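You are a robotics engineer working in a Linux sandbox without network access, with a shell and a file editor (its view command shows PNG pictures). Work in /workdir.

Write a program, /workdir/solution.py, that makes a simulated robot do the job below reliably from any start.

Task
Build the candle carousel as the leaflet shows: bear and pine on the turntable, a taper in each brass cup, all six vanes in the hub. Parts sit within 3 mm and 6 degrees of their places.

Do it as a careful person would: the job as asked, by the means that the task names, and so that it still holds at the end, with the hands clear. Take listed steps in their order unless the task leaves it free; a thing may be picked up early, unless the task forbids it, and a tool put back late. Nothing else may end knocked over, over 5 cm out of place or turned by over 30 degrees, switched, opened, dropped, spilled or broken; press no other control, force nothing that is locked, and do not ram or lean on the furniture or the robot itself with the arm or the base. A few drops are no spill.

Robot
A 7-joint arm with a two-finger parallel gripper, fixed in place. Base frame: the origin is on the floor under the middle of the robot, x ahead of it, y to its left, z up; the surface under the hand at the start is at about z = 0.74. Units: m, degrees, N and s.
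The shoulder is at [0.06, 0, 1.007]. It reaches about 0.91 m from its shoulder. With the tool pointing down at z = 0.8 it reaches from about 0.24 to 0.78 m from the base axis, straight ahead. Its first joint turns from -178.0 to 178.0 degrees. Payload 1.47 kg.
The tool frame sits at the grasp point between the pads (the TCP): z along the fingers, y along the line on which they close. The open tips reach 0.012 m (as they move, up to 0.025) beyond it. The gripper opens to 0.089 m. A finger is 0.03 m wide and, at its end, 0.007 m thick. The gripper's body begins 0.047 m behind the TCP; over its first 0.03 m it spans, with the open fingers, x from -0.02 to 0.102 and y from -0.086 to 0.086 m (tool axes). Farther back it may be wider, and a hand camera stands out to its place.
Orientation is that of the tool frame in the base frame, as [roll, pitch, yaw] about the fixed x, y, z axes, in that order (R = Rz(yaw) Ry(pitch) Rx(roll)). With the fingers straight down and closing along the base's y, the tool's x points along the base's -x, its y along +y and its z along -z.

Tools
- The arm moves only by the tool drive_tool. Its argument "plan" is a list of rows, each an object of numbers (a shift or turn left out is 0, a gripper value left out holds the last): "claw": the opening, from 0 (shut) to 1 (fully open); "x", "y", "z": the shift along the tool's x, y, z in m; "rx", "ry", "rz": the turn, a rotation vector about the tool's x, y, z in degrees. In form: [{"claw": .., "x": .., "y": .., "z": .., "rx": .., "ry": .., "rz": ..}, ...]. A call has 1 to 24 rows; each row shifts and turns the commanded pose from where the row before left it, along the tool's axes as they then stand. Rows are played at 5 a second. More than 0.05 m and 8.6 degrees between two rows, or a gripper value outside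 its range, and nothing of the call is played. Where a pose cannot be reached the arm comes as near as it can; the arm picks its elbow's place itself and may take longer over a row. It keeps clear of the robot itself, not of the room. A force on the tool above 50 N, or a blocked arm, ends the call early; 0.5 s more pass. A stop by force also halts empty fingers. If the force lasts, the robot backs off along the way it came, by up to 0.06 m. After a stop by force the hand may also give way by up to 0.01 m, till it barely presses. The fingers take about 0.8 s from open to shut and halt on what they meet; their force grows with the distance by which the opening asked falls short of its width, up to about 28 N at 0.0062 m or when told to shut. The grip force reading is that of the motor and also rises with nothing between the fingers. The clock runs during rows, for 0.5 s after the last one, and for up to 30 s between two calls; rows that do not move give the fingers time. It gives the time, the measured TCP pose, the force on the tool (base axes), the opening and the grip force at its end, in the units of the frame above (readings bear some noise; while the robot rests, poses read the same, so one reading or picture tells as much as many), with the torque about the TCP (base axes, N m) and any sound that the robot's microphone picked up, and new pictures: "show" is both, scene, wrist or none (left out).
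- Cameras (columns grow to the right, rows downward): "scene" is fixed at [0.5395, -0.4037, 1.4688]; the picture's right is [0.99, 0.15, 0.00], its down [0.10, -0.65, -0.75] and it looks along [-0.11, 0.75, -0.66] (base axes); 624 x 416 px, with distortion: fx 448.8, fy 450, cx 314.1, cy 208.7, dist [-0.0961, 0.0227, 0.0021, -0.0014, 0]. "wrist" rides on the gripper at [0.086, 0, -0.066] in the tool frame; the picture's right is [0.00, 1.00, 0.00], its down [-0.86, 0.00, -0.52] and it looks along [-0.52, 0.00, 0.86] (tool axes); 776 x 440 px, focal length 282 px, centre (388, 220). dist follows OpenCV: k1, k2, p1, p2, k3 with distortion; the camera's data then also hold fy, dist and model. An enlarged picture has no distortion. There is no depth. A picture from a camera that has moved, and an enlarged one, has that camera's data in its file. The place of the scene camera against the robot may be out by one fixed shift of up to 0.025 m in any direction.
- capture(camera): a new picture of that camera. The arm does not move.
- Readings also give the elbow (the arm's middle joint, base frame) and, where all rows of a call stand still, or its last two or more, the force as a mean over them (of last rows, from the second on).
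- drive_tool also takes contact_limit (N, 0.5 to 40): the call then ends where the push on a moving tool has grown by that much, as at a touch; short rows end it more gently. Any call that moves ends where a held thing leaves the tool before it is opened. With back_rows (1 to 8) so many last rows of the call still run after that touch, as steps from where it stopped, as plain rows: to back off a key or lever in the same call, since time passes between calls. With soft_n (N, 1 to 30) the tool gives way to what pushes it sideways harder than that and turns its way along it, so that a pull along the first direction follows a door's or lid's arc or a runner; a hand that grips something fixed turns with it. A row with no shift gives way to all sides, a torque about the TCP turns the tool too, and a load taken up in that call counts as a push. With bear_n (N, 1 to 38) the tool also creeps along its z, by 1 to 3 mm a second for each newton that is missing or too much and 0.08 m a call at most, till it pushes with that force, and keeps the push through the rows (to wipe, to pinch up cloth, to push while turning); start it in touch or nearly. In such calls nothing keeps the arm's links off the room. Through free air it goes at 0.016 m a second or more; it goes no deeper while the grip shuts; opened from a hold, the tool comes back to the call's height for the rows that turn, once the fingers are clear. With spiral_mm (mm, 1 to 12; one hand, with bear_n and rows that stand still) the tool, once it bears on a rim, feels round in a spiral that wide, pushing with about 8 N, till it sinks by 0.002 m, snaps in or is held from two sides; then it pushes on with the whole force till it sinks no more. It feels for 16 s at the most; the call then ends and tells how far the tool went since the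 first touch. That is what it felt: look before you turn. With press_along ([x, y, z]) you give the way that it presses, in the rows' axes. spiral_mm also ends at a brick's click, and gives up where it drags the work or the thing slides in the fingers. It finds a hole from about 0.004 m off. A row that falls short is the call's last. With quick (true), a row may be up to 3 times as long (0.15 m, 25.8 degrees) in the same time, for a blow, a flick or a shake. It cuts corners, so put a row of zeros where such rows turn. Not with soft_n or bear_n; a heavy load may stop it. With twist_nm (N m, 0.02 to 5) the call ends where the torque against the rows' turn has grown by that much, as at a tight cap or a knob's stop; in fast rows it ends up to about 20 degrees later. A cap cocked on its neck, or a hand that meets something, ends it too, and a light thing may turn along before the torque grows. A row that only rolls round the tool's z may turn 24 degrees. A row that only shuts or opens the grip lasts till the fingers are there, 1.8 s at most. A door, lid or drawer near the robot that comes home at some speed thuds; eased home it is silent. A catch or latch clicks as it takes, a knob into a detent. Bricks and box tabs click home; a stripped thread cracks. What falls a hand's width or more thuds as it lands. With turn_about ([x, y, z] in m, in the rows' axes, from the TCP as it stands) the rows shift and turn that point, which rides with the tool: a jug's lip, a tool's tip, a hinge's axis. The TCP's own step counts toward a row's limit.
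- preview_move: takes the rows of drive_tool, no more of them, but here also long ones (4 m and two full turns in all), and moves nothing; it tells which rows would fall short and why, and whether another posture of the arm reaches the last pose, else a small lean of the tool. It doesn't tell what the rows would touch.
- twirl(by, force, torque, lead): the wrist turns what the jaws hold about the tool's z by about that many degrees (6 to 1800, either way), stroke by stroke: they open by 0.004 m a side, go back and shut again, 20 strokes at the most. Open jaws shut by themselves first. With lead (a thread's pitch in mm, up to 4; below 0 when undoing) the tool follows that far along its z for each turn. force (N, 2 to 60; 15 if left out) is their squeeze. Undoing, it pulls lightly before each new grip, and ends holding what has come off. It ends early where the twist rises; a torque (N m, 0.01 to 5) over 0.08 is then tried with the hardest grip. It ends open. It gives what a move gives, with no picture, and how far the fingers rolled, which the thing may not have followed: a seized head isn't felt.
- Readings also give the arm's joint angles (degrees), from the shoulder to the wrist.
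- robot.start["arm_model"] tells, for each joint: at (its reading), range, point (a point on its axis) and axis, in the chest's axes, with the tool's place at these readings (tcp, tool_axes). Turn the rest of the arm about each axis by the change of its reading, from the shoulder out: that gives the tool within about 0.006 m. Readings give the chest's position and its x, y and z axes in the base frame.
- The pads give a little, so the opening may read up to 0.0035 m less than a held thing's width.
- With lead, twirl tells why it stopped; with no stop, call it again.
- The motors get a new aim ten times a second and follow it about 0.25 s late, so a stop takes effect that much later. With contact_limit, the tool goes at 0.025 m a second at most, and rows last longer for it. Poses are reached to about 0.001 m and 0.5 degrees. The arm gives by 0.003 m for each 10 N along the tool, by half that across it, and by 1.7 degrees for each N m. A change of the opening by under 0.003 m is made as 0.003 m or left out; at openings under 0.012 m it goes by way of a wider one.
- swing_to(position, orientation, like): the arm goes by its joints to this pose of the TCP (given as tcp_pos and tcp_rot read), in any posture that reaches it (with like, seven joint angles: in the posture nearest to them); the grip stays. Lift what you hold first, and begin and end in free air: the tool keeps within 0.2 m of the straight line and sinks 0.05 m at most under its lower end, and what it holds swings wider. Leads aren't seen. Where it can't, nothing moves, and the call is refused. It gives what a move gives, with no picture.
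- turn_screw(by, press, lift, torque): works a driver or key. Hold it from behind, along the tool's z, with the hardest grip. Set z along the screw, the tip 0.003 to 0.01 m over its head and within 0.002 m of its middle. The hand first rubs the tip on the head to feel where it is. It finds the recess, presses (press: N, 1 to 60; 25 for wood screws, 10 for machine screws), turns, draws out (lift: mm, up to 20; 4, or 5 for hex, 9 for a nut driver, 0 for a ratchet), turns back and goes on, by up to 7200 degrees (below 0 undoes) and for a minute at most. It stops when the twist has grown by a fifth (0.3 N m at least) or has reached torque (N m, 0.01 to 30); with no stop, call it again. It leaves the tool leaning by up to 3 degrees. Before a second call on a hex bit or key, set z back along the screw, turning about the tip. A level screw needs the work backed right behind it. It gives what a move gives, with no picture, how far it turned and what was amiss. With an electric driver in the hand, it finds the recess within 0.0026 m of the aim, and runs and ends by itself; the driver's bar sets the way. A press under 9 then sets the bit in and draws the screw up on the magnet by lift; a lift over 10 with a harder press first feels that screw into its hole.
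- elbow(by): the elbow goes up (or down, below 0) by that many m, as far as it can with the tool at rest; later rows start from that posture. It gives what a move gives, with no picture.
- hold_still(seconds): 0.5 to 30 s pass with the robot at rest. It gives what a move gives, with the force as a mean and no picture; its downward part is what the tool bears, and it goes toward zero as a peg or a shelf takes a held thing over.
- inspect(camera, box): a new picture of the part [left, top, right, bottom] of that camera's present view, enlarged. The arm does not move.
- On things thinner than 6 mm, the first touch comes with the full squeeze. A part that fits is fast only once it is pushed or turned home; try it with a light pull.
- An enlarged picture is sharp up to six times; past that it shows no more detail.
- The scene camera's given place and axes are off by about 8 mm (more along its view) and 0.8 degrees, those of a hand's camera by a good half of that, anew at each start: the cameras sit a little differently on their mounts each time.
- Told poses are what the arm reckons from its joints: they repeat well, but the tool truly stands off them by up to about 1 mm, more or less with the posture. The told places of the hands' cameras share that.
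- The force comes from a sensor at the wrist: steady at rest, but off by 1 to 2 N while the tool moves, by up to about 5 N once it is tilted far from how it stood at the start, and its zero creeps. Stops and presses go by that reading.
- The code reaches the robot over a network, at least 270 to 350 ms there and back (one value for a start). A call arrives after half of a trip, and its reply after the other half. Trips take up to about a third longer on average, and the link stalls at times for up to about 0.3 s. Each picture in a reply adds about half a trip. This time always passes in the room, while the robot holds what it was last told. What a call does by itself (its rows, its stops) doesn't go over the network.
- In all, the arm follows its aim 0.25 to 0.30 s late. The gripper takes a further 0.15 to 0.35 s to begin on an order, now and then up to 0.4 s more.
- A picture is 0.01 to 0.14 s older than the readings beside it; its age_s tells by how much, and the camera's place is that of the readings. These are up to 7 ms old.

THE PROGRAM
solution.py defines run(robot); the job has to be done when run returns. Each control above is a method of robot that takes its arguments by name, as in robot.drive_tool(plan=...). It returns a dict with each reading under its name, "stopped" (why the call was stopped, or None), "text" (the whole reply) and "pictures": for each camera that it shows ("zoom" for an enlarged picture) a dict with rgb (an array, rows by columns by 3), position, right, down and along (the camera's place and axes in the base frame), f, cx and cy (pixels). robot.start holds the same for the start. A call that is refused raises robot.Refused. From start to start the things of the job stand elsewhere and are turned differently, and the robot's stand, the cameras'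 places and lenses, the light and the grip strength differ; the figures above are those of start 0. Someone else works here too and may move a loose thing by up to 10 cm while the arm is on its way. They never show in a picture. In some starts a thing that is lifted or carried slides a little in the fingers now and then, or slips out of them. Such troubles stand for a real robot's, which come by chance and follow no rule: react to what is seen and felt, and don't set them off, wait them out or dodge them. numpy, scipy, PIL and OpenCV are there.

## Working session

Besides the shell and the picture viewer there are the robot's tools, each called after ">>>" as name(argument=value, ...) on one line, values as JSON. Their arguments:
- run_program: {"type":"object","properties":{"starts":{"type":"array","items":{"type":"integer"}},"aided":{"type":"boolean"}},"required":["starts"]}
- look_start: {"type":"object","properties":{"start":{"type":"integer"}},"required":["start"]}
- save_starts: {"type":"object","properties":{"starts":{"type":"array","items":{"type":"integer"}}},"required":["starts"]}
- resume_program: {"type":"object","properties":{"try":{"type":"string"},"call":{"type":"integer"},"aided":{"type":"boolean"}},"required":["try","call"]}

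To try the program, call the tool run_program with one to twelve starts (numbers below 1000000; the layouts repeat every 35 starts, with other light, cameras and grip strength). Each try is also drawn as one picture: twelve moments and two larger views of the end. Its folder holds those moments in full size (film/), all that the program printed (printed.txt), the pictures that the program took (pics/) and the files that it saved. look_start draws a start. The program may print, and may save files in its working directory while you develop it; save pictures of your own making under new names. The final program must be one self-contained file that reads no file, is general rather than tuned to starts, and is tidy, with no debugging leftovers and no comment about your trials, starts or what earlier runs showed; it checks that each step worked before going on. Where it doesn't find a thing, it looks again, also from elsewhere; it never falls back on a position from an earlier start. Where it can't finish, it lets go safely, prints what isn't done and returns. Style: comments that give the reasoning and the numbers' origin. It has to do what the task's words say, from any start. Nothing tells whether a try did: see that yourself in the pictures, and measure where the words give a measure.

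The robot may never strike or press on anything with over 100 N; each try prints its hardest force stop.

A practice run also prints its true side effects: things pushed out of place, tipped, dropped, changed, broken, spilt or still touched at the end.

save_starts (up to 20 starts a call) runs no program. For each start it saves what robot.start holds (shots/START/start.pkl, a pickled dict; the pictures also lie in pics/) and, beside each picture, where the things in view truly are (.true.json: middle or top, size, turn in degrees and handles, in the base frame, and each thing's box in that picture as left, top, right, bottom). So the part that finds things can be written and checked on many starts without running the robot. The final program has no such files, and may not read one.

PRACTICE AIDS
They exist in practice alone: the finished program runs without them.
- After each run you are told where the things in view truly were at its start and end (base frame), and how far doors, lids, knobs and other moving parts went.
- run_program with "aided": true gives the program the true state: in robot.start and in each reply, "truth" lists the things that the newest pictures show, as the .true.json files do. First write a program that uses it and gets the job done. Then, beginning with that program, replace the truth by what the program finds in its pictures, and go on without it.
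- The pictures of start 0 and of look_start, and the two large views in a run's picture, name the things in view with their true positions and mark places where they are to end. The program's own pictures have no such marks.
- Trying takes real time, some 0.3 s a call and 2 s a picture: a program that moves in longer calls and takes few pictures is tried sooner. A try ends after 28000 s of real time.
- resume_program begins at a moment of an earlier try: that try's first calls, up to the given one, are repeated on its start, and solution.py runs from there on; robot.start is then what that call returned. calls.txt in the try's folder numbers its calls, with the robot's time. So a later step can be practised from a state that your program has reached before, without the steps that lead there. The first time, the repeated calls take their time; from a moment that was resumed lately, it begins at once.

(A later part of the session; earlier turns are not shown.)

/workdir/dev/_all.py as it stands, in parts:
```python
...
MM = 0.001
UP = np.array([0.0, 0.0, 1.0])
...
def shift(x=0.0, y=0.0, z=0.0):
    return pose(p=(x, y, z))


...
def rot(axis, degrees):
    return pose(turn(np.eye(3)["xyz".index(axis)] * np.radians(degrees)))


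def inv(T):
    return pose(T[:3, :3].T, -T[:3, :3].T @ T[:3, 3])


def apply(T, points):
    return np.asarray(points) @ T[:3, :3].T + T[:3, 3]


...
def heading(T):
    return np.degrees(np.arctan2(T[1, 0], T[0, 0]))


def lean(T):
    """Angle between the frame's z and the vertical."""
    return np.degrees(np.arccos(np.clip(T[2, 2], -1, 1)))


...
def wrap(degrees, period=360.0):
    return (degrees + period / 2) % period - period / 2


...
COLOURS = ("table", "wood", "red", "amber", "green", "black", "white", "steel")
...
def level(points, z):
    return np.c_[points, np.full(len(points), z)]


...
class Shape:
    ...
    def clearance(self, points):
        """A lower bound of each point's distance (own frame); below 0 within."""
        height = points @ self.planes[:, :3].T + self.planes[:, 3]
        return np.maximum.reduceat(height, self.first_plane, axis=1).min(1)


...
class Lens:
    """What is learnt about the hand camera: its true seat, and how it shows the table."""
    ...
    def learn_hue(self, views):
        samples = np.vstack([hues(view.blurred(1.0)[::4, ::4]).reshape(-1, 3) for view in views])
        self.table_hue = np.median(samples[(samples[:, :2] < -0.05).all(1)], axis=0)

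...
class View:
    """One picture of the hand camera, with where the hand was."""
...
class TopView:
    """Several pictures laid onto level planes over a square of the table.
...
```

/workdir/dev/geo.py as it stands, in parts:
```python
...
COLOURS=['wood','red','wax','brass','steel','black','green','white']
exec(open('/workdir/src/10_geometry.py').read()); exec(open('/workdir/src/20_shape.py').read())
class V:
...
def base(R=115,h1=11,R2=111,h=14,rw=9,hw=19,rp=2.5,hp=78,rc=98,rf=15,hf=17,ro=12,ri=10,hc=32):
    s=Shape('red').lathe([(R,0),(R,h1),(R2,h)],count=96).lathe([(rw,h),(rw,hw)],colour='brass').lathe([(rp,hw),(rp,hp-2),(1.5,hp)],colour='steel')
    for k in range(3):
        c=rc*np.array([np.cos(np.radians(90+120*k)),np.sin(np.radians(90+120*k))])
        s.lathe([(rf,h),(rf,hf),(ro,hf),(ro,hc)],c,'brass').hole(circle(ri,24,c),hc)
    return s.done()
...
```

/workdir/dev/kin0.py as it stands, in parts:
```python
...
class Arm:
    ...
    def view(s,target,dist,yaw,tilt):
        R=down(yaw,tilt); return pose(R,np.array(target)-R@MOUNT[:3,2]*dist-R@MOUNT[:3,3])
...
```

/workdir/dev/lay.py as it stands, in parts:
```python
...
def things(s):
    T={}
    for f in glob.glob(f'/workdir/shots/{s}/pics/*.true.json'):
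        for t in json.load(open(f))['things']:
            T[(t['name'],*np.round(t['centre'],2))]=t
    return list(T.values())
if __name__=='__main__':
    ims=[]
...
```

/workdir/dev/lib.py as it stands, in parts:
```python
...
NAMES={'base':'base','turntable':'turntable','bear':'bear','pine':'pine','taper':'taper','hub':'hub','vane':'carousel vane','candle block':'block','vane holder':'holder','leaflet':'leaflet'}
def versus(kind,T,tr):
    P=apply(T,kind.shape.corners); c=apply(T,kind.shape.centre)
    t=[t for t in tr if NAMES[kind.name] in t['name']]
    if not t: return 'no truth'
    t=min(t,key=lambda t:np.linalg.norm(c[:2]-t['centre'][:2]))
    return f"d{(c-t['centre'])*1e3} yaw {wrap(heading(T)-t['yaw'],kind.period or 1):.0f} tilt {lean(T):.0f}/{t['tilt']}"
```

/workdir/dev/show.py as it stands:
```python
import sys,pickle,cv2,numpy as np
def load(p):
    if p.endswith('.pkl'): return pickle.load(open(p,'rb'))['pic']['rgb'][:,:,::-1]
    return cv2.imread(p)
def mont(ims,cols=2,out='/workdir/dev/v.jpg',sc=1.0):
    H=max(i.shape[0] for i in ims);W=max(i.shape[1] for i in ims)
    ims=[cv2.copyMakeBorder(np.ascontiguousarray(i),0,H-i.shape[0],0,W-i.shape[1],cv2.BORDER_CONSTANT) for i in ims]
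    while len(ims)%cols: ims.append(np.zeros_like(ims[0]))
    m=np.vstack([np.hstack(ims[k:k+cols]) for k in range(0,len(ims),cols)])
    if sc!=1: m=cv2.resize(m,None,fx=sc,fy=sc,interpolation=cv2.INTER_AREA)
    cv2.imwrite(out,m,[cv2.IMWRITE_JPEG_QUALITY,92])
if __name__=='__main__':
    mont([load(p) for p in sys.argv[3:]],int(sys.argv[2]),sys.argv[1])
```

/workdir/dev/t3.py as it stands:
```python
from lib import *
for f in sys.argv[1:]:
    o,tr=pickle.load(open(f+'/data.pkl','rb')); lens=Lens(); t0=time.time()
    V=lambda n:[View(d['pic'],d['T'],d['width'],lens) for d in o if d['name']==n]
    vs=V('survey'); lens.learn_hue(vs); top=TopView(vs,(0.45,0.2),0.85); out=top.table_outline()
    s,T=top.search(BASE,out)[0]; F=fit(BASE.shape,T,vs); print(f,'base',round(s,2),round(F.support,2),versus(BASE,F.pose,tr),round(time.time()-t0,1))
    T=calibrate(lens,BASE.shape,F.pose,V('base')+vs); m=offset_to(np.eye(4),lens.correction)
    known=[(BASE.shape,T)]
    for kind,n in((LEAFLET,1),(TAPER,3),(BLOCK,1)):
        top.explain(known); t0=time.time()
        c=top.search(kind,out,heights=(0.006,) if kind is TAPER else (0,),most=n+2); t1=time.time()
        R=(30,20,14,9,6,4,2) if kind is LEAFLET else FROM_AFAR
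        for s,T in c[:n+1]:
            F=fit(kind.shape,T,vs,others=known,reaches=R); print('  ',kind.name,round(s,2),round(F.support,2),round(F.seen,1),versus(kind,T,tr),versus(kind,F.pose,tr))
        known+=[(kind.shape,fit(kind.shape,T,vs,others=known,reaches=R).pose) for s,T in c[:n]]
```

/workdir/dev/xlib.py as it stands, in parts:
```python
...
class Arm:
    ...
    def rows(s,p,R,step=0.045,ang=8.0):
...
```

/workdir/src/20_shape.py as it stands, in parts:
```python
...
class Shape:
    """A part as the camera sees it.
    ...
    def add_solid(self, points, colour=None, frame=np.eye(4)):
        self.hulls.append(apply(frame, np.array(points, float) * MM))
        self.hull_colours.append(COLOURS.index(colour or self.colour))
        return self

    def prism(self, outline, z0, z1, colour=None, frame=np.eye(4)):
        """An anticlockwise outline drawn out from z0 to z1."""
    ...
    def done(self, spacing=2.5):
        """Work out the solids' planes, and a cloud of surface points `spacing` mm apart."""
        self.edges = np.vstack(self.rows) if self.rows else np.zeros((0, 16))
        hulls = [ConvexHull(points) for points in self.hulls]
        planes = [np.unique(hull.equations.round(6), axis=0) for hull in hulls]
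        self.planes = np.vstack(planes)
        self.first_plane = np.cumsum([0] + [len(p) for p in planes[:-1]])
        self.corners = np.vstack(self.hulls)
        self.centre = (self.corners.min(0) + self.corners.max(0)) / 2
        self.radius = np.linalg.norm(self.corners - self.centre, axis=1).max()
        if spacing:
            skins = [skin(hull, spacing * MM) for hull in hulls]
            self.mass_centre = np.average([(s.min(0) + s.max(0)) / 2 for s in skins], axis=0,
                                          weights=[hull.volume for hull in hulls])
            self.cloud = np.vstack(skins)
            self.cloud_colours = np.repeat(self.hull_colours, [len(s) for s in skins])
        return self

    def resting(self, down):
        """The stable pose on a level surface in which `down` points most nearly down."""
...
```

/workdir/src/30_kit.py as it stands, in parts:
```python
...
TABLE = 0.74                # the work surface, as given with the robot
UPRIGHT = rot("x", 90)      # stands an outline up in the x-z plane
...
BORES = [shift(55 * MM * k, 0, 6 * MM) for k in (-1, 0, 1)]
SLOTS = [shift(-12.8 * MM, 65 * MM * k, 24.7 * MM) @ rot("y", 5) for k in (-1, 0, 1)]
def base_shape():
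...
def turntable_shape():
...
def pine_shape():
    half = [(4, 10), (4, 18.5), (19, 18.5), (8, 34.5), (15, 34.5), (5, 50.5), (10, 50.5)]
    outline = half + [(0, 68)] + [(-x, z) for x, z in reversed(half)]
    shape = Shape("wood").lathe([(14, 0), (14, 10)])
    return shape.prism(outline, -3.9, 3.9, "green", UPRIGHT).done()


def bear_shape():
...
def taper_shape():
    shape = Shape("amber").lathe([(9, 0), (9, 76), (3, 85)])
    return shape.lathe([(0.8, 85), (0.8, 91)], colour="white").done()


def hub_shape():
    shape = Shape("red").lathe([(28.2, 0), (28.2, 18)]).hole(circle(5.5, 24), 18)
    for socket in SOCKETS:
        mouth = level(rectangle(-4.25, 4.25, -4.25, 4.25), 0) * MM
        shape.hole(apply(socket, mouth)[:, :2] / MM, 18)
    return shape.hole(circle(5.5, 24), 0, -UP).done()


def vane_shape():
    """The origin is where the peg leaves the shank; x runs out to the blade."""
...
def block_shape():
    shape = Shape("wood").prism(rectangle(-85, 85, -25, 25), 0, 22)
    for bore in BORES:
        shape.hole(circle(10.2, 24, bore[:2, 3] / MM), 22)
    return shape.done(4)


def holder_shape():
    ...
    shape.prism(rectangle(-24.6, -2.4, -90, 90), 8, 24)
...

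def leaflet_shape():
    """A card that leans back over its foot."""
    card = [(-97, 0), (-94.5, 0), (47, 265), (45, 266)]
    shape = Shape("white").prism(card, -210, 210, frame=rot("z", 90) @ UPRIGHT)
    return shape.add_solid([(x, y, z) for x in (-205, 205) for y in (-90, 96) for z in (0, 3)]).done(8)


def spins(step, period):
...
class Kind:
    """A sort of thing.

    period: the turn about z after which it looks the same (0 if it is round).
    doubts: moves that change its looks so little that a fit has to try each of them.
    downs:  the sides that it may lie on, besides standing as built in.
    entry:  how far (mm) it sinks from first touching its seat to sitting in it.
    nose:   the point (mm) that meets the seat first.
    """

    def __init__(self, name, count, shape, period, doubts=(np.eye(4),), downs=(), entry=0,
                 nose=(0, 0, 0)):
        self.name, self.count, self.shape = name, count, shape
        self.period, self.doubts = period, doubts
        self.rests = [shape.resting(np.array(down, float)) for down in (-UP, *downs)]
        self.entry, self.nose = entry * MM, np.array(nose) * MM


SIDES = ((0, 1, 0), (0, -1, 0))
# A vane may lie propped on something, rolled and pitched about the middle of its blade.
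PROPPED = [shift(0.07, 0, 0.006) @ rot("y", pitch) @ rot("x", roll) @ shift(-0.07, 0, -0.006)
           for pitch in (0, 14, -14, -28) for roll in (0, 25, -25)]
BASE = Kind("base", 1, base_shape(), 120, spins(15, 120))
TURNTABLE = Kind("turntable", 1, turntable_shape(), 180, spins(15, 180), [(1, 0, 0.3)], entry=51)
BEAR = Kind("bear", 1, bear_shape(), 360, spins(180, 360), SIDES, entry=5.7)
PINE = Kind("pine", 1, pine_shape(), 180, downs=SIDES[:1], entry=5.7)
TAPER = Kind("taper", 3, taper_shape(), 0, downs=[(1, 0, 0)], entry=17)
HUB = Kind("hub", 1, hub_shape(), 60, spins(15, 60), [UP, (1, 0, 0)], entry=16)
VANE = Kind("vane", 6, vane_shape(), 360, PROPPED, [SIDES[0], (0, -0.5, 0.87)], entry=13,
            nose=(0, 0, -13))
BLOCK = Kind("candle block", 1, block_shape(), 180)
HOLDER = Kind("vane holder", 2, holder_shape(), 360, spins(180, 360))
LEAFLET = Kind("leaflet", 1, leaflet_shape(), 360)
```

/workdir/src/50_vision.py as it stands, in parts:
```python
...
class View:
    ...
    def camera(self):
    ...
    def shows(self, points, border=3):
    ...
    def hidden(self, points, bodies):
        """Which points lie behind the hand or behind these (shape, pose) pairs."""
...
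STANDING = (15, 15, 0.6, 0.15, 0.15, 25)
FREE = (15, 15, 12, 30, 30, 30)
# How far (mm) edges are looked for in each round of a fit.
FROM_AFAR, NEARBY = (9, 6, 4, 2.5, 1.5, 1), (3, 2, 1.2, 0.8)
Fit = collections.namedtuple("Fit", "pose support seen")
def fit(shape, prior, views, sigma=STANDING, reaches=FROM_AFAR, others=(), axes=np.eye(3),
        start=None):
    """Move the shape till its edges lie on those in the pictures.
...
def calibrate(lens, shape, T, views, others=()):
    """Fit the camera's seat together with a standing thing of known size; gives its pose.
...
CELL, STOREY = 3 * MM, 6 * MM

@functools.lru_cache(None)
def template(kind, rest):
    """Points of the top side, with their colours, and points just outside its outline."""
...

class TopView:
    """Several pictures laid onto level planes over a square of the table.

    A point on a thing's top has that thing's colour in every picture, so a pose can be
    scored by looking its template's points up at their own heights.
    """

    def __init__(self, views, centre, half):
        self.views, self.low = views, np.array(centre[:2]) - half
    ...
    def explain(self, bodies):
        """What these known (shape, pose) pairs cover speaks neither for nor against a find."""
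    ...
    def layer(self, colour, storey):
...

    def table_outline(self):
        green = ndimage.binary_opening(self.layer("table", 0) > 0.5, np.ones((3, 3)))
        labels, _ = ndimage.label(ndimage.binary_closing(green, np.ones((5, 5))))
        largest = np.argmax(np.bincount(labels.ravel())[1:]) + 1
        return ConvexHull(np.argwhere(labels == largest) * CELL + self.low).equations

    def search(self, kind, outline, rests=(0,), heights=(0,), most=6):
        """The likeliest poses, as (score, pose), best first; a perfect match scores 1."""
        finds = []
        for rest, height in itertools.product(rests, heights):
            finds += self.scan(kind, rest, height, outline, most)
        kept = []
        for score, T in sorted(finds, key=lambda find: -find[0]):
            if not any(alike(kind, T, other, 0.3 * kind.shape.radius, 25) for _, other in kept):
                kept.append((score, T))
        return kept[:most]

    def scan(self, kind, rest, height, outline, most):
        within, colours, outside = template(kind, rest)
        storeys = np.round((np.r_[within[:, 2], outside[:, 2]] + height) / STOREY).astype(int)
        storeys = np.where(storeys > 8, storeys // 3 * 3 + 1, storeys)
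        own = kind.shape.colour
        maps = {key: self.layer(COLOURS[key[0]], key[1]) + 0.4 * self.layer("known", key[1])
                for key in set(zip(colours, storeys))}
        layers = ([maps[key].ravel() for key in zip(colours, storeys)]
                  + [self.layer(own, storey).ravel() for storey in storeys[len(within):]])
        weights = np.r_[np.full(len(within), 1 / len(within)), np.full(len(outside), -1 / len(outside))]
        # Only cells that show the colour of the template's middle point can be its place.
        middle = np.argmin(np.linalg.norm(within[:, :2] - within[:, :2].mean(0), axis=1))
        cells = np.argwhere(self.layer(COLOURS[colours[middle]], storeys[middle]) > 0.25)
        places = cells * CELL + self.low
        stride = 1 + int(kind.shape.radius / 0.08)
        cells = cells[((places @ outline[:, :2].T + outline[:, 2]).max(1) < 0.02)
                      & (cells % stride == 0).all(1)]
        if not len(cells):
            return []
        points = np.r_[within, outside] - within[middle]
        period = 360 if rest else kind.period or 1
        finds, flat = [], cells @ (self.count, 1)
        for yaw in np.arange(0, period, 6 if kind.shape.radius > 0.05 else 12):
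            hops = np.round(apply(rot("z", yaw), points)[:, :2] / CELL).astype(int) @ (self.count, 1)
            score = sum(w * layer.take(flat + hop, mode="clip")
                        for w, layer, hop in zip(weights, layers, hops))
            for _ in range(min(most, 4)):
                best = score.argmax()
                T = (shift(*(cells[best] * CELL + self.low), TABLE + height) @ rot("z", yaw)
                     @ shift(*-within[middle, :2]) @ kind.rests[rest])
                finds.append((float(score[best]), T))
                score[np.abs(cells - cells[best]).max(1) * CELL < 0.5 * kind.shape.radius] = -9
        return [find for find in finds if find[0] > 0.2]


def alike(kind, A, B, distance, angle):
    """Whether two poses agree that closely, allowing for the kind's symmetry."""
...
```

View /workdir/dev/v.jpg

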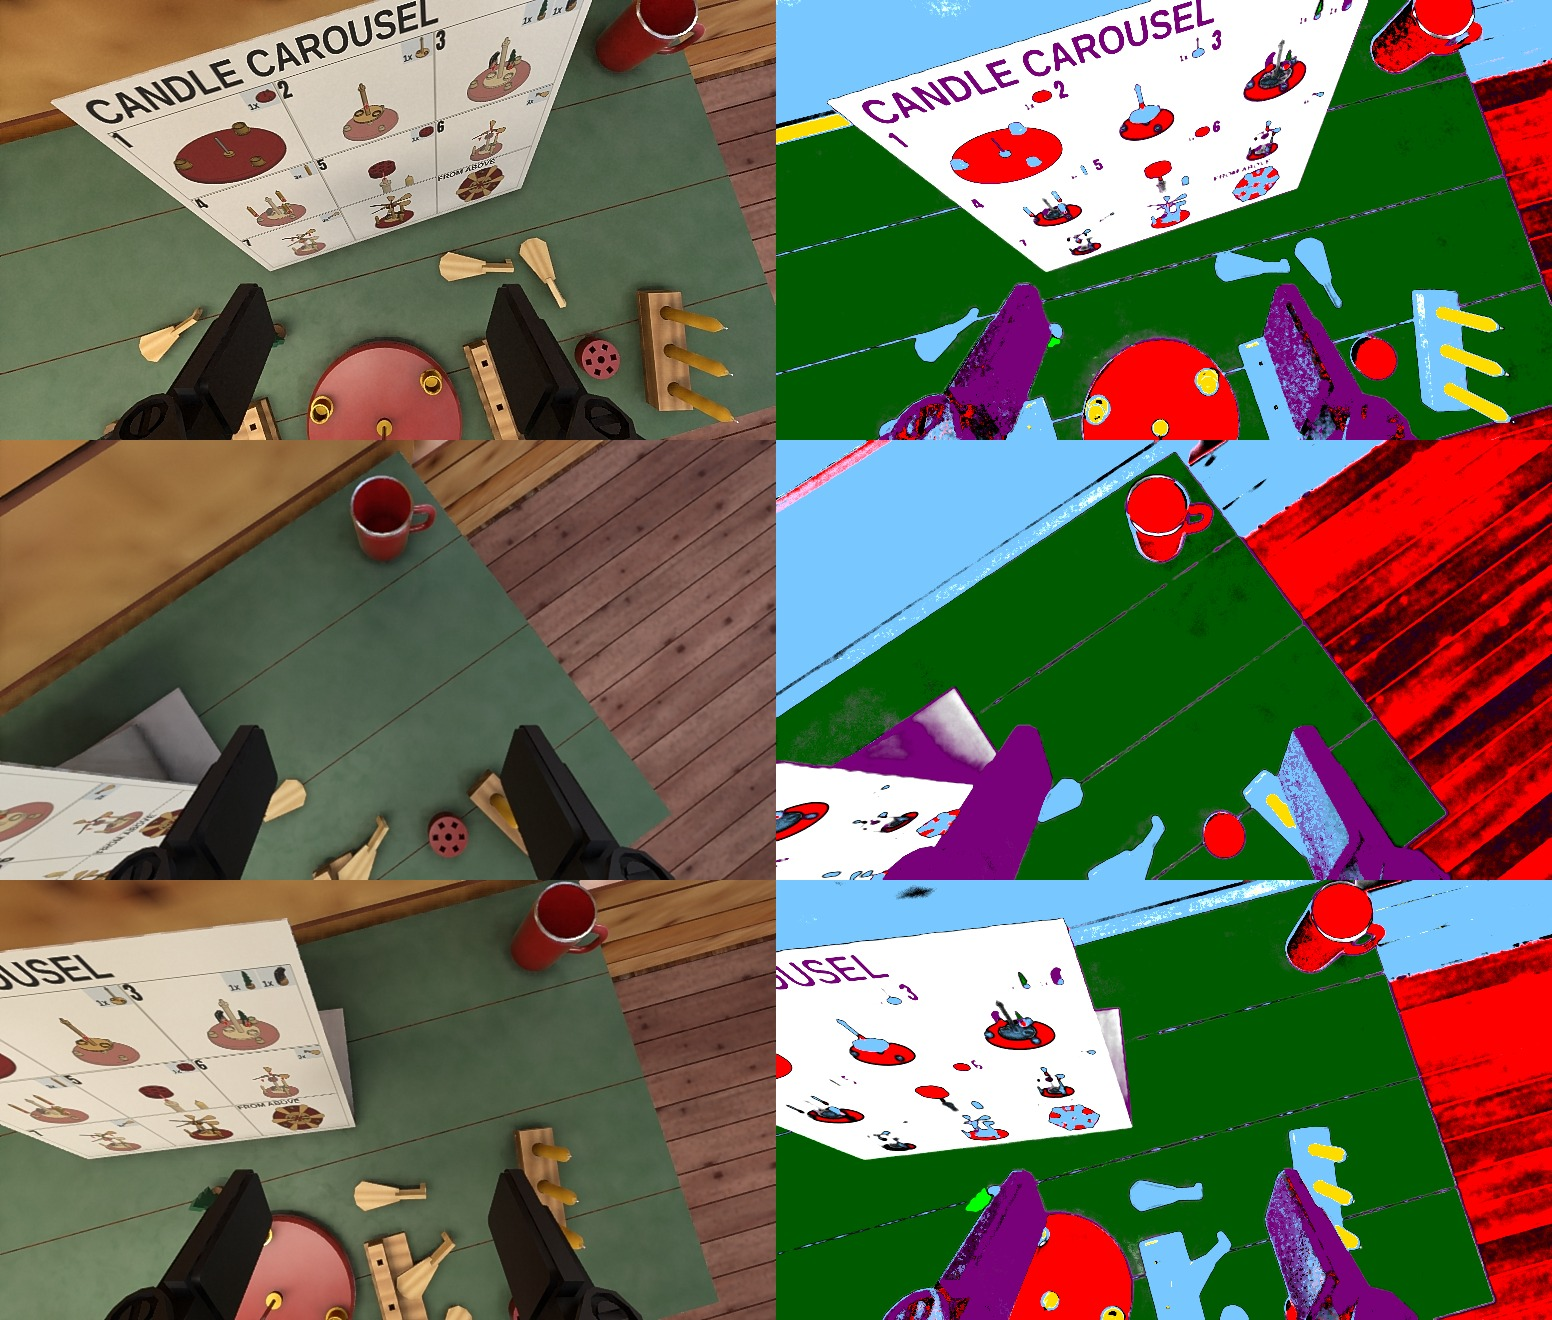

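```bash
cd /workdir && python3 - <<'E'
s=open('src/30_kit.py').read()
s=s.replace('''    """A card that leans back over its foot."""
    card = [(-97, 0), (-94.5, 0), (47, 265), (45, 266)]
    shape = Shape("white").prism(card, -210, 210, frame=rot("z", 90) @ UPRIGHT)
    return shape.add_solid([(x, y, z) for x in (-205, 205) for y in (-90, 96) for z in (0, 3)]).done(8)
''','''    """A card that leans back; its foot lies behind it, out of the arm's way."""
    card = [(-97, 0), (-94.5, 0), (47, 265), (45, 266)]
    return Shape("white").prism(card, -210, 210, frame=rot("z", 90) @ UPRIGHT).done(8)
''')
s=s.replace('''    downs:  the sides that it may lie on, besides standing as built in.
''','''    downs:  the sides that it may rest on, the usual one first; None is standing upright.
''')
s=s.replace('''doubts=(np.eye(4),), downs=(), entry=0,
                 nose=(0, 0, 0)):''','''doubts=(np.eye(4),), downs=(None,), entry=0,
                 nose=(0, 0, 0)):''')
s=s.replace('''[shape.resting(np.array(down, float)) for down in (-UP, *downs)]''','''[np.eye(4) if down is None else shape.resting(down) for down in downs]''')
a=s.index('SIDES = ')
s=s[:a]+'''# A vane may lie propped on something, rolled and pitched about the middle of its blade.
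PROPPED = [shift(0.07, 0, 0.006) @ rot("y", pitch) @ rot("x", roll) @ shift(-0.07, 0, -0.006)
           for pitch in (0, 14, -14, -28) for roll in (0, 25, -25)]
BASE = Kind("base", 1, base_shape(), 120, spins(15, 120))
TURNTABLE = Kind("turntable", 1, turntable_shape(), 180, spins(15, 180), [None, (1, 0, 0.3)], 51)
BEAR = Kind("bear", 1, bear_shape(), 360, spins(180, 360), [None, (0, 1, 0), (0, -1, 0)], 5.7)
PINE = Kind("pine", 1, pine_shape(), 180, downs=[None, (0, 1, 0)], entry=5.7)
TAPER = Kind("taper", 3, taper_shape(), 0, downs=[None, (1, 0, 0)], entry=17)
HUB = Kind("hub", 1, hub_shape(), 60, spins(15, 60), [None, (0, 0, 1), (1, 0, 0)], 16)
VANE = Kind("vane", 6, vane_shape(), 360, PROPPED, [(0, 0, -1), (0, 1, 0), (0, -0.5, 0.87)], 13,
            nose=(0, 0, -13))
BLOCK = Kind("candle block", 1, block_shape(), 180)
HOLDER = Kind("vane holder", 2, holder_shape(), 360, spins(180, 360))
LEAFLET = Kind("leaflet", 1, leaflet_shape(), 360)
'''
open('src/30_kit.py','w').write(s)
s=open('src/50_vision.py').read()
a=s.index('@functools.lru_cache(None)\ndef template'); b=s.index('class TopView')
s=s[:a]+'''def some(rows, count):
    return rows[np.linspace(0, len(rows) - 1, min(len(rows), count)).astype(int)]


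@functools.lru_cache(None)
def template(kind, rest):
    """Points on and in the thing, with their colours, and points just outside its outline."""
    shape, T = kind.shape, kind.rests[rest]
    cloud = apply(T, shape.cloud)
    cell = max(CELL, shape.radius / 28)
    index = np.round(cloud[:, :2] / cell).astype(int)
    low = index.min(0) - 4
    top = np.full(index.max(0) - low + 5, -1)
    order = np.argsort(cloud[:, 2])
    top[tuple((index[order] - low).T)] = order
    filled = top >= 0
    away, nearest = ndimage.distance_transform_edt(~ndimage.binary_closing(filled),
                                                   return_indices=True)
    on = some(top[ndimage.binary_erosion(filled, [[0, 1, 0], [1, 1, 1], [0, 1, 0]])], 50)
    deep = some(np.arange(len(cloud)), 30)
    ring = (away > 1) & (away <= 2)
    beside = top[tuple(nearest[:, ring])]
    outside = np.c_[(np.argwhere(ring) + low) * cell, cloud[beside, 2]][beside >= 0]
    return (np.r_[cloud[on], apply(T, shape.core[deep])], shape.cloud_colours[np.r_[on, deep]],
            some(outside, 45))


'''+s[b:]
s=s.replace('''        weights = np.r_[np.full(len(within), 1 / len(within)), np.full(len(outside), -1 / len(outside))]
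''','''        weights = np.repeat([1 / len(within), -0.8 / len(outside)], [len(within), len(outside)])
''')
open('src/50_vision.py','w').write(s)
s=open('src/20_shape.py').read()
s=s.replace('''            self.mass_centre = np.average([(s.min(0) + s.max(0)) / 2 for s in skins], axis=0,
                                          weights=[hull.volume for hull in hulls])
            self.cloud = np.vstack(skins)
            self.cloud_colours = np.repeat(self.hull_colours, [len(s) for s in skins])
''','''            middles, counts = [s.mean(0) for s in skins], [len(s) for s in skins]
            self.mass_centre = np.average([(s.min(0) + s.max(0)) / 2 for s in skins], axis=0,
                                          weights=[hull.volume for hull in hulls])
            self.cloud = np.vstack(skins)
            self.core = 0.6 * self.cloud + 0.4 * np.repeat(middles, counts, axis=0)
            self.cloud_colours = np.repeat(self.hull_colours, counts)
''')
open('src/20_shape.py','w').write(s)
s=open('dev/lib.py').read()
s=s.replace("c=apply(T,kind.shape.centre)","c=apply(T,kind.shape.centre if kind is not LEAFLET else (0,0,.133))")
open('dev/lib.py','w').write(s)
E
cd dev && python3 t3.py ../runs/014_start33 ../runs/015_start{4,9,22} | cut -c1-150
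```

```text
../runs/014_start33 base 0.9 0.31 d[-6.4 -1.4  0.6] yaw 1 tilt 0/0 1.4
   leaflet 0.82 0.32 3.8 d[-1.6  7.6  0. ] yaw 0 tilt 0/0 d[1.8 1.7 0.4] yaw 0 tilt 0/0
   leaflet 0.61 0.13 2.1 d[ 21.2 -70.3   0. ] yaw -174 tilt 0/0 d[ 16.1 -78.2  -0. ] yaw -176 tilt 0/0
   taper 0.62 0.47 5.5 d[-1.8  1.1  3.5] yaw 0 tilt 0/0 d[-0.5 -0.6  3.5] yaw 0 tilt 0/0
   taper 0.59 0.53 6.7 d[-0.8 -1.9  3.5] yaw 0 tilt 0/0 d[-0.3 -1.   3.6] yaw -0 tilt 0/0
   taper 0.39 0.07 0.3 d[ 82.2 619.1   3.5] yaw 0 tilt 0/0 d[ 82.1 619.5   3.5] yaw -0 tilt 0/0
   taper 0.39 0.0 0.0 d[133.2 574.1   3.5] yaw 0 tilt 0/0 d[132.4 565.6   3.5] yaw 0 tilt 0/0
   candle block 0.66 0.15 4.7 d[-192.6   96.5    0. ] yaw -68 tilt 0/0 d[-187.8   96.1   -0. ] yaw -67 tilt 0/0
   candle block 0.61 0.14 4.2 d[-677.3  712.7    0. ] yaw -20 tilt 0/0 d[-679.9  713.2   -0. ] yaw -22 tilt 0/0
../runs/015_start4 base 0.92 0.29 d[-4.  -2.1  0.5] yaw -2 tilt 0/0 1.1
   leaflet 0.78 0.36 4.3 d[9.8 1.3 0. ] yaw 0 tilt 0/0 d[ 2.5 -0.4  0.5] yaw 0 tilt 0/0
   leaflet 0.59 0.22 4.2 d[  9.8 133.3   0. ] yaw 0 tilt 0/0 d[  7.8 142.2  -0. ] yaw -1 tilt 0/0
   taper 0.6 0.57 2.3 d[-1.8  0.1  3.5] yaw 0 tilt 0/0 d[-0.5  0.3  3.5] yaw 0 tilt 0/0
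   taper 0.35 0.14 0.8 d[373.2 563.1   3.5] yaw 0 tilt 0/0 d[378.2 563.1   3.5] yaw 0 tilt 0/0
   taper 0.35 0.17 0.7 d[373.2 587.1   3.5] yaw 0 tilt 0/0 d[376.9 587.4   3.5] yaw 0 tilt 0/0
   taper 0.34 0.16 0.7 d[376.2 500.1   3.5] yaw 0 tilt 0/0 d[376.3 498.6   3.5] yaw 0 tilt 0/0
   candle block 0.65 0.13 2.4 d[-40.8 293.    0. ] yaw -10 tilt 0/0 d[-41.4 292.4  -0. ] yaw -8 tilt 0/0
   candle block 0.64 0.16 3.5 d[ 79.1 656.6   0. ] yaw 62 tilt 0/0 d[ 79.1 655.9  -0. ] yaw 68 tilt 0/0
../runs/015_start9 base 0.91 0.39 d[-3.  -1.4  0.6] yaw 1 tilt 0/0 1.2
   leaflet 0.8 0.37 3.7 d[2.3 1.8 0. ] yaw -1 tilt 0/0 d[2.5 0.6 0.7] yaw -1 tilt 0/0
   leaflet 0.6 0.09 2.7 d[30.5 29.2  0. ] yaw 29 tilt 0/0 d[39.8 29.4  0. ] yaw 29 tilt 0/0
   taper 0.63 0.47 7.0 d[ 0.2 -1.9  3.5] yaw 0 tilt 0/0 d[ 0.8 -1.1  3.5] yaw 0 tilt 0/0
   taper 0.4 0.13 0.3 d[-59.8 652.1   3.5] yaw 0 tilt 0/0 d[-48.7 654.3   3.5] yaw 0 tilt 0/0
   taper 0.4 0.0 0.0 d[ 69.2 478.1   3.5] yaw 0 tilt 0/0 d[ 69.2 478.1   3.5] yaw 0 tilt 0/0
   taper 0.4 0.21 0.2 d[-17.8 595.1   3.5] yaw 0 tilt 0/0 d[ -7.7 599.1   3.5] yaw -0 tilt 0/0
   candle block 0.66 0.15 3.9 d[-256.6   22.5    0. ] yaw -72 tilt 0/0 d[-257.3   19.    -0. ] yaw -79 tilt 0/0
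   candle block 0.64 0.09 4.1 d[-254.2   18.3    0. ] yaw -42 tilt 0/0 d[-252.2   21.5    0. ] yaw -46 tilt 0/0
../runs/015_start22 base 0.92 0.37 d[-3.1 -0.4  0.5] yaw -3 tilt 0/0 1.2
   leaflet 0.75 0.32 3.8 d[-3.6  0.6  0. ] yaw -4 tilt 0/0 d[1.  1.1 0.6] yaw -0 tilt 0/0
   leaflet 0.57 0.13 2.5 d[-91.9  20.2   0. ] yaw 170 tilt 0/0 d[-78.9  -5.4  -0. ] yaw 167 tilt 0/0
   taper 0.66 0.52 6.2 d[-0.8 -0.9  3.5] yaw 0 tilt 0/0 d[-0.2 -0.7  3.5] yaw -0 tilt 0/0
   taper 0.64 0.54 6.6 d[0.2 0.1 3.5] yaw 0 tilt 0/0 d[ 0.5 -1.3  3.6] yaw -0 tilt 0/0
   taper 0.39 0.13 0.4 d[-33.8 656.1   3.5] yaw 0 tilt 0/0 d[-31.6 662.    3.5] yaw 0 tilt 0/0
   taper 0.39 0.17 0.2 d[ 11.2 620.1   3.5] yaw 0 tilt 0/0 d[ 11.7 627.6   3.5] yaw -0 tilt 0/0
   candle block 0.66 0.15 4.4 d[-243.6   66.1    0. ] yaw 62 tilt 0/0 d[-239.6   63.6    0. ] yaw 64 tilt 0/0
   candle block 0.64 0.19 2.1 d[-541.9  351.6    0. ] yaw -28 tilt 0/0 d[-538.9  353.4   -0. ] yaw -29 tilt 0/0
```

```bash
cd /workdir && python3 - <<'E'
s=open('src/50_vision.py').read()
a=s.index('    def table_outline'); b=s.index('    def search(')
s=s[:a]+'''    def table_outline(self):
        """The four edges of the largest green patch's rectangle, as outward line equations."""
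        green = ndimage.binary_opening(self.layer("table", 0) > 0.5, np.ones((3, 3)))
        labels, _ = ndimage.label(ndimage.binary_closing(green, np.ones((5, 5))))
        largest = np.argmax(np.bincount(labels.ravel())[1:]) + 1
        places = np.argwhere(labels == largest) * CELL + self.low
        return ConvexHull(cv2.boxPoints(cv2.minAreaRect(places.astype(np.float32)))).equations

    def strangers(self, outline):
        """Columns of points, 90 mm high, where something unknown stands on the table."""
        odd = np.ones((self.count, self.count), bool)
        for storey in (0, 2):
            odd &= self.layer("table", storey) + self.layer("known", storey) < 0.25
            odd &= self.layer("clear", storey) > 2 * 255
        places = np.argwhere(ndimage.binary_opening(odd, np.ones((6, 6)))[::2, ::2])
        places = places * 2 * CELL + self.low
        places = places[beyond(outline, places) < -0.015]
        return np.vstack([level(places, TABLE + z * MM) for z in range(0, 91, 10)])

'''+s[b:]
s=s.replace('''        cells = cells[((places @ outline[:, :2].T + outline[:, 2]).max(1) < 0.02)
                      & (cells % stride == 0).all(1)]
''','''        cells = cells[(beyond(outline, places) < 0.02) & (cells % stride == 0).all(1)]
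''')
s=s.replace('''def some(rows, count):''','''def beyond(outline, points):
    """How far points lie outside the table's edges; below 0 within."""
    return (points[..., :2] @ outline[:, :2].T + outline[:, 2]).max(-1)


def some(rows, count):''')
open('src/50_vision.py','w').write(s)
E
cd dev && python3 t3.py ../runs/014_start33 ../runs/015_start{4,9,22} | cut -c1-150 | grep -v leaflet
```

```text
../runs/014_start33 base 0.9 0.31 d[-6.4 -1.4  0.6] yaw 1 tilt 0/0 1.3
   taper 0.62 0.47 5.5 d[-1.8  1.1  3.5] yaw 0 tilt 0/0 d[-0.5 -0.6  3.5] yaw 0 tilt 0/0
   taper 0.59 0.53 6.7 d[-0.8 -1.9  3.5] yaw 0 tilt 0/0 d[-0.3 -1.   3.6] yaw -0 tilt 0/0
   taper 0.39 0.07 0.3 d[ 82.2 619.1   3.5] yaw 0 tilt 0/0 d[ 82.1 619.5   3.5] yaw -0 tilt 0/0
   taper 0.39 0.0 0.0 d[133.2 574.1   3.5] yaw 0 tilt 0/0 d[132.4 565.6   3.5] yaw 0 tilt 0/0
   candle block 0.66 0.15 4.7 d[-192.6   96.5    0. ] yaw -68 tilt 0/0 d[-187.8   96.1   -0. ] yaw -67 tilt 0/0
   candle block 0.61 0.14 4.2 d[-677.3  712.7    0. ] yaw -20 tilt 0/0 d[-679.9  713.2   -0. ] yaw -22 tilt 0/0
../runs/015_start4 base 0.92 0.29 d[-4.  -2.1  0.5] yaw -2 tilt 0/0 1.1
   taper 0.6 0.57 2.3 d[-1.8  0.1  3.5] yaw 0 tilt 0/0 d[-0.5  0.3  3.5] yaw 0 tilt 0/0
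   taper 0.35 0.14 0.8 d[373.2 563.1   3.5] yaw 0 tilt 0/0 d[378.2 563.1   3.5] yaw 0 tilt 0/0
   taper 0.35 0.17 0.7 d[373.2 587.1   3.5] yaw 0 tilt 0/0 d[376.9 587.4   3.5] yaw 0 tilt 0/0
   taper 0.34 0.16 0.7 d[376.2 500.1   3.5] yaw 0 tilt 0/0 d[376.3 498.6   3.5] yaw 0 tilt 0/0
   candle block 0.65 0.13 2.4 d[-40.8 293.    0. ] yaw -10 tilt 0/0 d[-41.4 292.4  -0. ] yaw -8 tilt 0/0
   candle block 0.64 0.16 3.5 d[ 79.1 656.6   0. ] yaw 62 tilt 0/0 d[ 79.1 655.9  -0. ] yaw 68 tilt 0/0
../runs/015_start9 base 0.91 0.39 d[-3.  -1.4  0.6] yaw 1 tilt 0/0 1.1
   taper 0.63 0.47 7.0 d[ 0.2 -1.9  3.5] yaw 0 tilt 0/0 d[ 0.8 -1.1  3.5] yaw 0 tilt 0/0
   taper 0.4 0.13 0.3 d[-59.8 652.1   3.5] yaw 0 tilt 0/0 d[-48.7 654.3   3.5] yaw 0 tilt 0/0
   taper 0.4 0.0 0.0 d[ 69.2 478.1   3.5] yaw 0 tilt 0/0 d[ 69.2 478.1   3.5] yaw 0 tilt 0/0
   taper 0.4 0.21 0.2 d[-17.8 595.1   3.5] yaw 0 tilt 0/0 d[ -7.7 599.1   3.5] yaw -0 tilt 0/0
   candle block 0.66 0.15 3.9 d[-256.6   22.5    0. ] yaw -72 tilt 0/0 d[-257.3   19.    -0. ] yaw -79 tilt 0/0
   candle block 0.64 0.09 4.1 d[-254.2   18.3    0. ] yaw -42 tilt 0/0 d[-252.2   21.5    0. ] yaw -46 tilt 0/0
../runs/015_start22 base 0.92 0.37 d[-3.1 -0.4  0.5] yaw -3 tilt 0/0 1.1
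   taper 0.66 0.52 6.2 d[-0.8 -0.9  3.5] yaw 0 tilt 0/0 d[-0.2 -0.7  3.5] yaw -0 tilt 0/0
   taper 0.64 0.54 6.6 d[0.2 0.1 3.5] yaw 0 tilt 0/0 d[ 0.5 -1.3  3.6] yaw -0 tilt 0/0
   taper 0.39 0.13 0.4 d[-33.8 656.1   3.5] yaw 0 tilt 0/0 d[-31.6 662.    3.5] yaw 0 tilt 0/0
   taper 0.39 0.17 0.2 d[ 11.2 620.1   3.5] yaw 0 tilt 0/0 d[ 11.7 627.6   3.5] yaw -0 tilt 0/0
   candle block 0.66 0.15 4.4 d[-243.6   66.1    0. ] yaw 62 tilt 0/0 d[-239.6   63.6    0. ] yaw 64 tilt 0/0
   candle block 0.64 0.19 2.1 d[-541.9  351.6    0. ] yaw -28 tilt 0/0 d[-538.9  353.4   -0. ] yaw -29 tilt 0/0
```

```bash
cd /workdir/dev && cat > t4.py <<'E'
from lib import *
o,tr=pickle.load(open(f'../runs/015_start9/data.pkl','rb')); lens=Lens()
vs=[View(d['pic'],d['T'],d['width'],lens) for d in o if d['name']=='survey']
lens.learn_hue(vs); top=TopView(vs,(0.45,0.2),0.85); out=top.table_outline(); print(out)
g=np.argwhere(np.ones((top.count,top.count)))*CELL+top.low
edge=(np.abs(beyond(out,g))<0.002).reshape(top.count,-1)
ims=[]
for c,s in(('table',0),('amber',10),('wood',4)):
    im=np.repeat((255*np.clip(top.layer(c,s),0,1)).astype(np.uint8)[...,None],3,2); im[edge]=(0,0,255); ims.append(im)
mont(ims,3,'v.jpg')
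print([t['centre'] for t in tr if 'taper' in t['name']])
E
python3 t4.py
```

```text
[[-0.7 -0.7  0.3]
 [ 0.7 -0.7 -0.6]
 [-0.7  0.7 -0.6]
 [ 0.7  0.7 -1.1]]
[[0.671, 0.073, 0.788], [0.716, 0.105, 0.788], [0.76, 0.138, 0.788]]
```

View /workdir/dev/v.jpg

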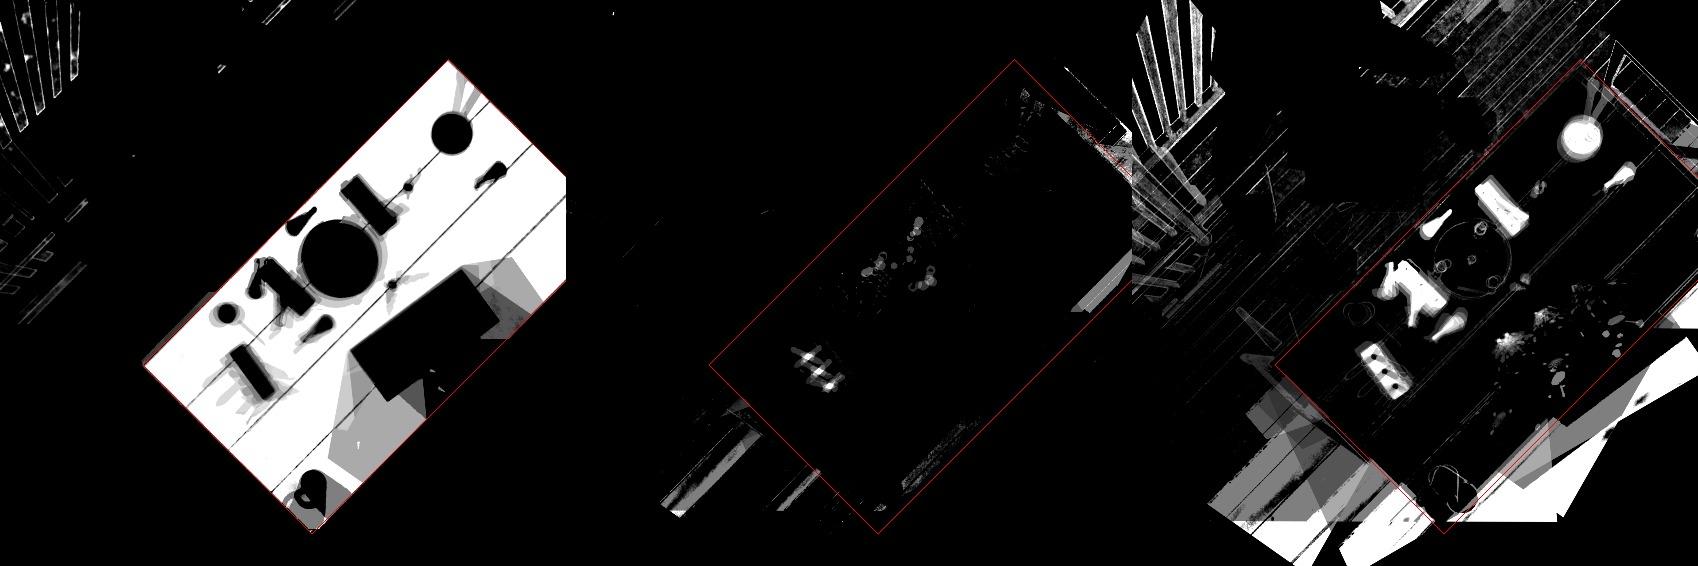

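```bash
cd /workdir && python3 - <<'E'
s=open('src/50_vision.py').read()
a=s.index('        own = kind.shape.colour\n'); b=s.index('        places = cells * CELL + self.low\n        stride')
s=s[:a]+'''        own = COLOURS[np.bincount(colours).argmax()]
        maps = {key: self.layer(COLOURS[key[0]], key[1]) + 0.4 * self.layer("known", key[1])
                for key in set(zip(colours, storeys))}
        layers = ([maps[key].ravel() for key in zip(colours, storeys)]
                  + [self.layer(own, storey).ravel() for storey in storeys[len(within):]])
        weights = np.repeat([1 / len(within), -0.8 / len(outside)], [len(within), len(outside)])
        # The template's middle point can only lie near cells that show the thing's colour.
        middle = np.argmin(np.linalg.norm(within[:, :2] - within[:, :2].mean(0), axis=1))
        cells = np.argwhere(ndimage.maximum_filter(self.layer(own, storeys[middle]), 7) > 0.35)
'''+s[b:]
s=s.replace("for _ in range(min(most, 4)):","for _ in range(min(most, 8)):")
open('src/50_vision.py','w').write(s)
E
cat > src/60_scene.py <<'E'


# ---------------------------------------------------------------------------
# What stands where
# ---------------------------------------------------------------------------

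# A right pose has over half of its edges borne out, a wrong one about a quarter.
FOUND, SURE = 0.4, 0.6


class Thing:
    """Something on the table. Once built in, it has a parent and rides on it."""

    def __init__(self, kind, T):
        self.kind, self.local = kind, T
        self.parent = self.seat = None
        self.troubles = 0

    @property
    def pose(self):
        return self.local if self.parent is None else self.parent.pose @ self.local

    def put(self, T):
        self.local = T if self.parent is None else inv(self.parent.pose) @ T

    def attach(self, parent, seat):
        T = self.pose
        self.parent, self.seat = parent, seat
        self.put(T)

    @property
    def body(self):
        return self.kind.shape, self.pose

    @property
    def cloud(self):
        return apply(self.pose, self.kind.shape.cloud)

    @property
    def centre(self):
        return apply(self.pose, self.kind.shape.centre)


def telling_views(views, shape, T, most=5):
    """The views that show the most of the shape, and show it largest."""
    probes = apply(T, some(shape.cloud, 24))

    def worth(view):
        shown = view.shows(probes) & ~view.hidden(probes, [])
        return shown.mean() ** 2 * view.f / np.linalg.norm(view.camera[:3, 3] - probes.mean(0))
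    return sorted(views, key=worth, reverse=True)[:most]


def best_fit(kind, T, views, others, sigma=STANDING):
    """Fit from T and from the poses that could be mistaken for it."""
    views, best = telling_views(views, kind.shape, T), Fit(T, 0.0, 0.0)
    for doubt in kind.doubts:
        best = max(best, fit(kind.shape, T @ doubt, views, sigma, others=others),
                   key=lambda found: found.support * min(found.seen, 1))
        if kind is VANE and best.support > SURE + 0.05:
            break
    return best


class Scene:
    def __init__(self):
        self.things, self.outline, self.strangers = [], None, np.zeros((0, 3))

    def all(self, kind):
        return [thing for thing in self.things if thing.kind is kind]

    def loose(self, kind):
        return [thing for thing in self.all(kind) if thing.parent is None]

    def children(self, parent):
        return [thing for thing in self.things if thing.parent is parent]

    def family(self, thing):
        return [thing] + [kin for child in self.children(thing) for kin in self.family(child)]

    def bodies(self, but=()):
        return [thing.body for thing in self.things if thing not in but]

    def missing(self):
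        return [kind for kind in KINDS if len(self.all(kind)) < kind.count]

    def overlaps(self, kind, T):
        """Whether a thing at T would run through a known one or through the table."""
        core = apply(T, some(kind.shape.core, 150))
        inside = core[:, 2] < TABLE - 2 * MM
        for shape, other in self.bodies():
            inside |= shape.clearance(apply(inv(other), core)) < 0
        # The solids have no holes, and a taper stands in its block with a fifth of its length.
        return inside.mean() > (0.35 if kind is TAPER else 0.2)

    def take_stock(self, top):
        """Keep the things that are still in their places, and search for the rest."""
        for thing in [thing for thing in self.things if thing.parent is None]:
            kind, others = thing.kind, self.bodies(self.family(thing)[:1])
            views = telling_views(top.views, kind.shape, thing.pose)
            found = fit(kind.shape, thing.pose, views, SETTLED, NEARBY, others)
            if kind is BASE:
                self.follow_base(thing, found, top)
            elif found.support > FOUND:
                thing.put(found.pose)
            else:
                self.things.remove(thing)
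        for lying in (False, True):
            for kind in self.missing():
                self.search(kind, top, lying)
        top.explain(self.bodies())
        self.strangers = top.strangers(self.outline)

    def follow_base(self, base, found, top):
        """What is built moves with the base, which is taken to have turned as little as can be."""
        if found.support < FOUND:
            top.explain([])
            for _, T in top.search(BASE, self.outline, most=1):
                found = best_fit(BASE, T, top.views, [])
        spin = heading(found.pose) - heading(base.pose)
        base.put(found.pose @ rot("z", wrap(spin, BASE.period) - spin))

    def guesses(self, kind, top, lying):
        """Rough poses with the spreads of their priors: where the kit keeps this kind, then
        what the top view offers, first on the usual side and later on any."""
        keepers = {VANE: (HOLDER, SLOTS), TAPER: (BLOCK, BORES)}.get(kind, (None, ()))
        kept = [(keeper.pose @ seat, SETTLED) for keeper in self.all(keepers[0])
                for seat in keepers[1]]
        rests = range(len(kind.rests)) if lying else (0,)
        heights = (0, 12 * MM, 22 * MM)[:3 if lying else 2 if kind is VANE else 1]
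        top.explain(self.bodies())
        wanted = kind.count - len(self.all(kind))
        finds = top.search(kind, self.outline, rests, heights, wanted + 2 + 2 * lying)
        return kept + [(T, FREE if lying or kind is VANE else ON_END if kind is TAPER else STANDING)
                       for _, T in finds]

    def search(self, kind, top, lying):
        fits = []
        for T, sigma in self.guesses(kind, top, lying):
            if kind is LEAFLET:
                # A print makes many false edges, and the card's colour alone places it well.
                self.things.append(Thing(kind, T))
                return
            if sigma is SETTLED:
                fits.append(fit(kind.shape, T, telling_views(top.views, kind.shape, T), sigma,
                                NEARBY, self.bodies()))
            elif not any(found.support > SURE and alike(kind, T, found.pose, 0.02, 45)
                         for found in fits):
                fits.append(best_fit(kind, T, top.views, self.bodies(), sigma))
        for found in sorted(fits, key=lambda found: -found.support):
            if (found.support > (0.25 if kind is BASE else FOUND) and found.seen > 0.7
                    and kind in self.missing() and not self.overlaps(kind, found.pose)):
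                self.things.append(Thing(kind, found.pose))
                self.things[-1].support = found.support
E
python3 - <<'E'
s=open('/workdir/src/50_vision.py').read()
s=s.replace('''FREE = (15, 15, 12, 30, 30, 30)
''','''ON_END = (15, 15, 5, 3, 3, 25)
FREE = (15, 15, 12, 30, 30, 30)
SETTLED = (2, 2, 0.8, 1.5, 1.5, 3)
''')
open('/workdir/src/50_vision.py','w').write(s)
open('/workdir/src/30_kit.py','a').write('''# In the order of the search: what is easy to tell comes first, and then explains the rest.
KINDS = (BASE, LEAFLET, TURNTABLE, HUB, TAPER, BLOCK, HOLDER, BEAR, PINE, VANE)
''')
E
cd dev && cat > t3.py <<'E'
from lib import *
def stock(f):
    o,tr=pickle.load(open(f+'/data.pkl','rb')); lens=Lens(); t0=time.time()
    V=lambda n:[View(d['pic'],d['T'],d['width'],lens) for d in o if d['name']==n]
    vs=V('survey'); lens.learn_hue(vs); top=TopView(vs,(0.45,0.2),0.85); S=Scene(); S.outline=top.table_outline()
    S.search(BASE,top,False); b=S.all(BASE)[0]
    b.put(calibrate(lens,BASE.shape,b.pose,V('base')+vs))
    S.take_stock(top)
    return S,o,tr,lens,vs,time.time()-t0
if __name__=='__main__':
  for f in sys.argv[1:]:
    S,o,tr,lens,vs,dt=stock(f)
    print(f,round(dt),'s missing',[k.name for k in S.missing()],'strangers',len(S.strangers)//10,np.unique((S.strangers[:,:2]*10).round(),axis=0).tolist(), 'supports',' '.join(f"{t.kind.name[:3]}{getattr(t,'support',0)*100:.0f}" for t in S.things))
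    for t in S.things:
        c=t.centre; tt=[x for x in tr if NAMES[t.kind.name] in x['name']]
        if t.kind is LEAFLET or not tt: continue
        x=min(tt,key=lambda x:np.linalg.norm(c[:2]-x['centre'][:2])); d=(c-x['centre'])*1e3
        if np.hypot(*d[:2])>2 or (t.kind is not TAPER and (abs(d[2])>2 or abs(wrap(heading(t.pose)-x['yaw'],t.kind.period))>4)) or abs(lean(t.pose)-x['tilt'])>4: print('    ',t.kind.name,round(t.support,2),versus(t.kind,t.pose,tr))
    pickle.dump([(t.kind.name,t.pose) for t in S.things]+[('outline',S.outline),('strangers',S.strangers),('lens',lens.correction)],open(f+'/scene.pkl','wb'))
E
(python3 t3.py ../runs/014_start33 ../runs/015_start{4,9,22,2} > a.txt 2>&1 &) ; python3 t3.py ../runs/015_start{5,7,12,16,30} >b.txt 2>&1; sleep 20; cat a.txt b.txt
```

```text
../runs/015_start5 18 s missing ['candle block'] strangers 0 [] supports bas37 lea0 tur67 hub73 tap55 tap52 tap51 van77 van73 bea54 pin58 van79 van79 van77 van76 van76 van74
Traceback (most recent call last):
  File "/workdir/dev/t3.py", line 12, in <module>
    S,o,tr,lens,vs,dt=stock(f)
                      ~~~~~^^^
  File "/workdir/dev/t3.py", line 6, in stock
    S.search(BASE,top,False); b=S.all(BASE)[0]
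                                ~~~~~~~~~~~^^^
IndexError: list index out of range
```

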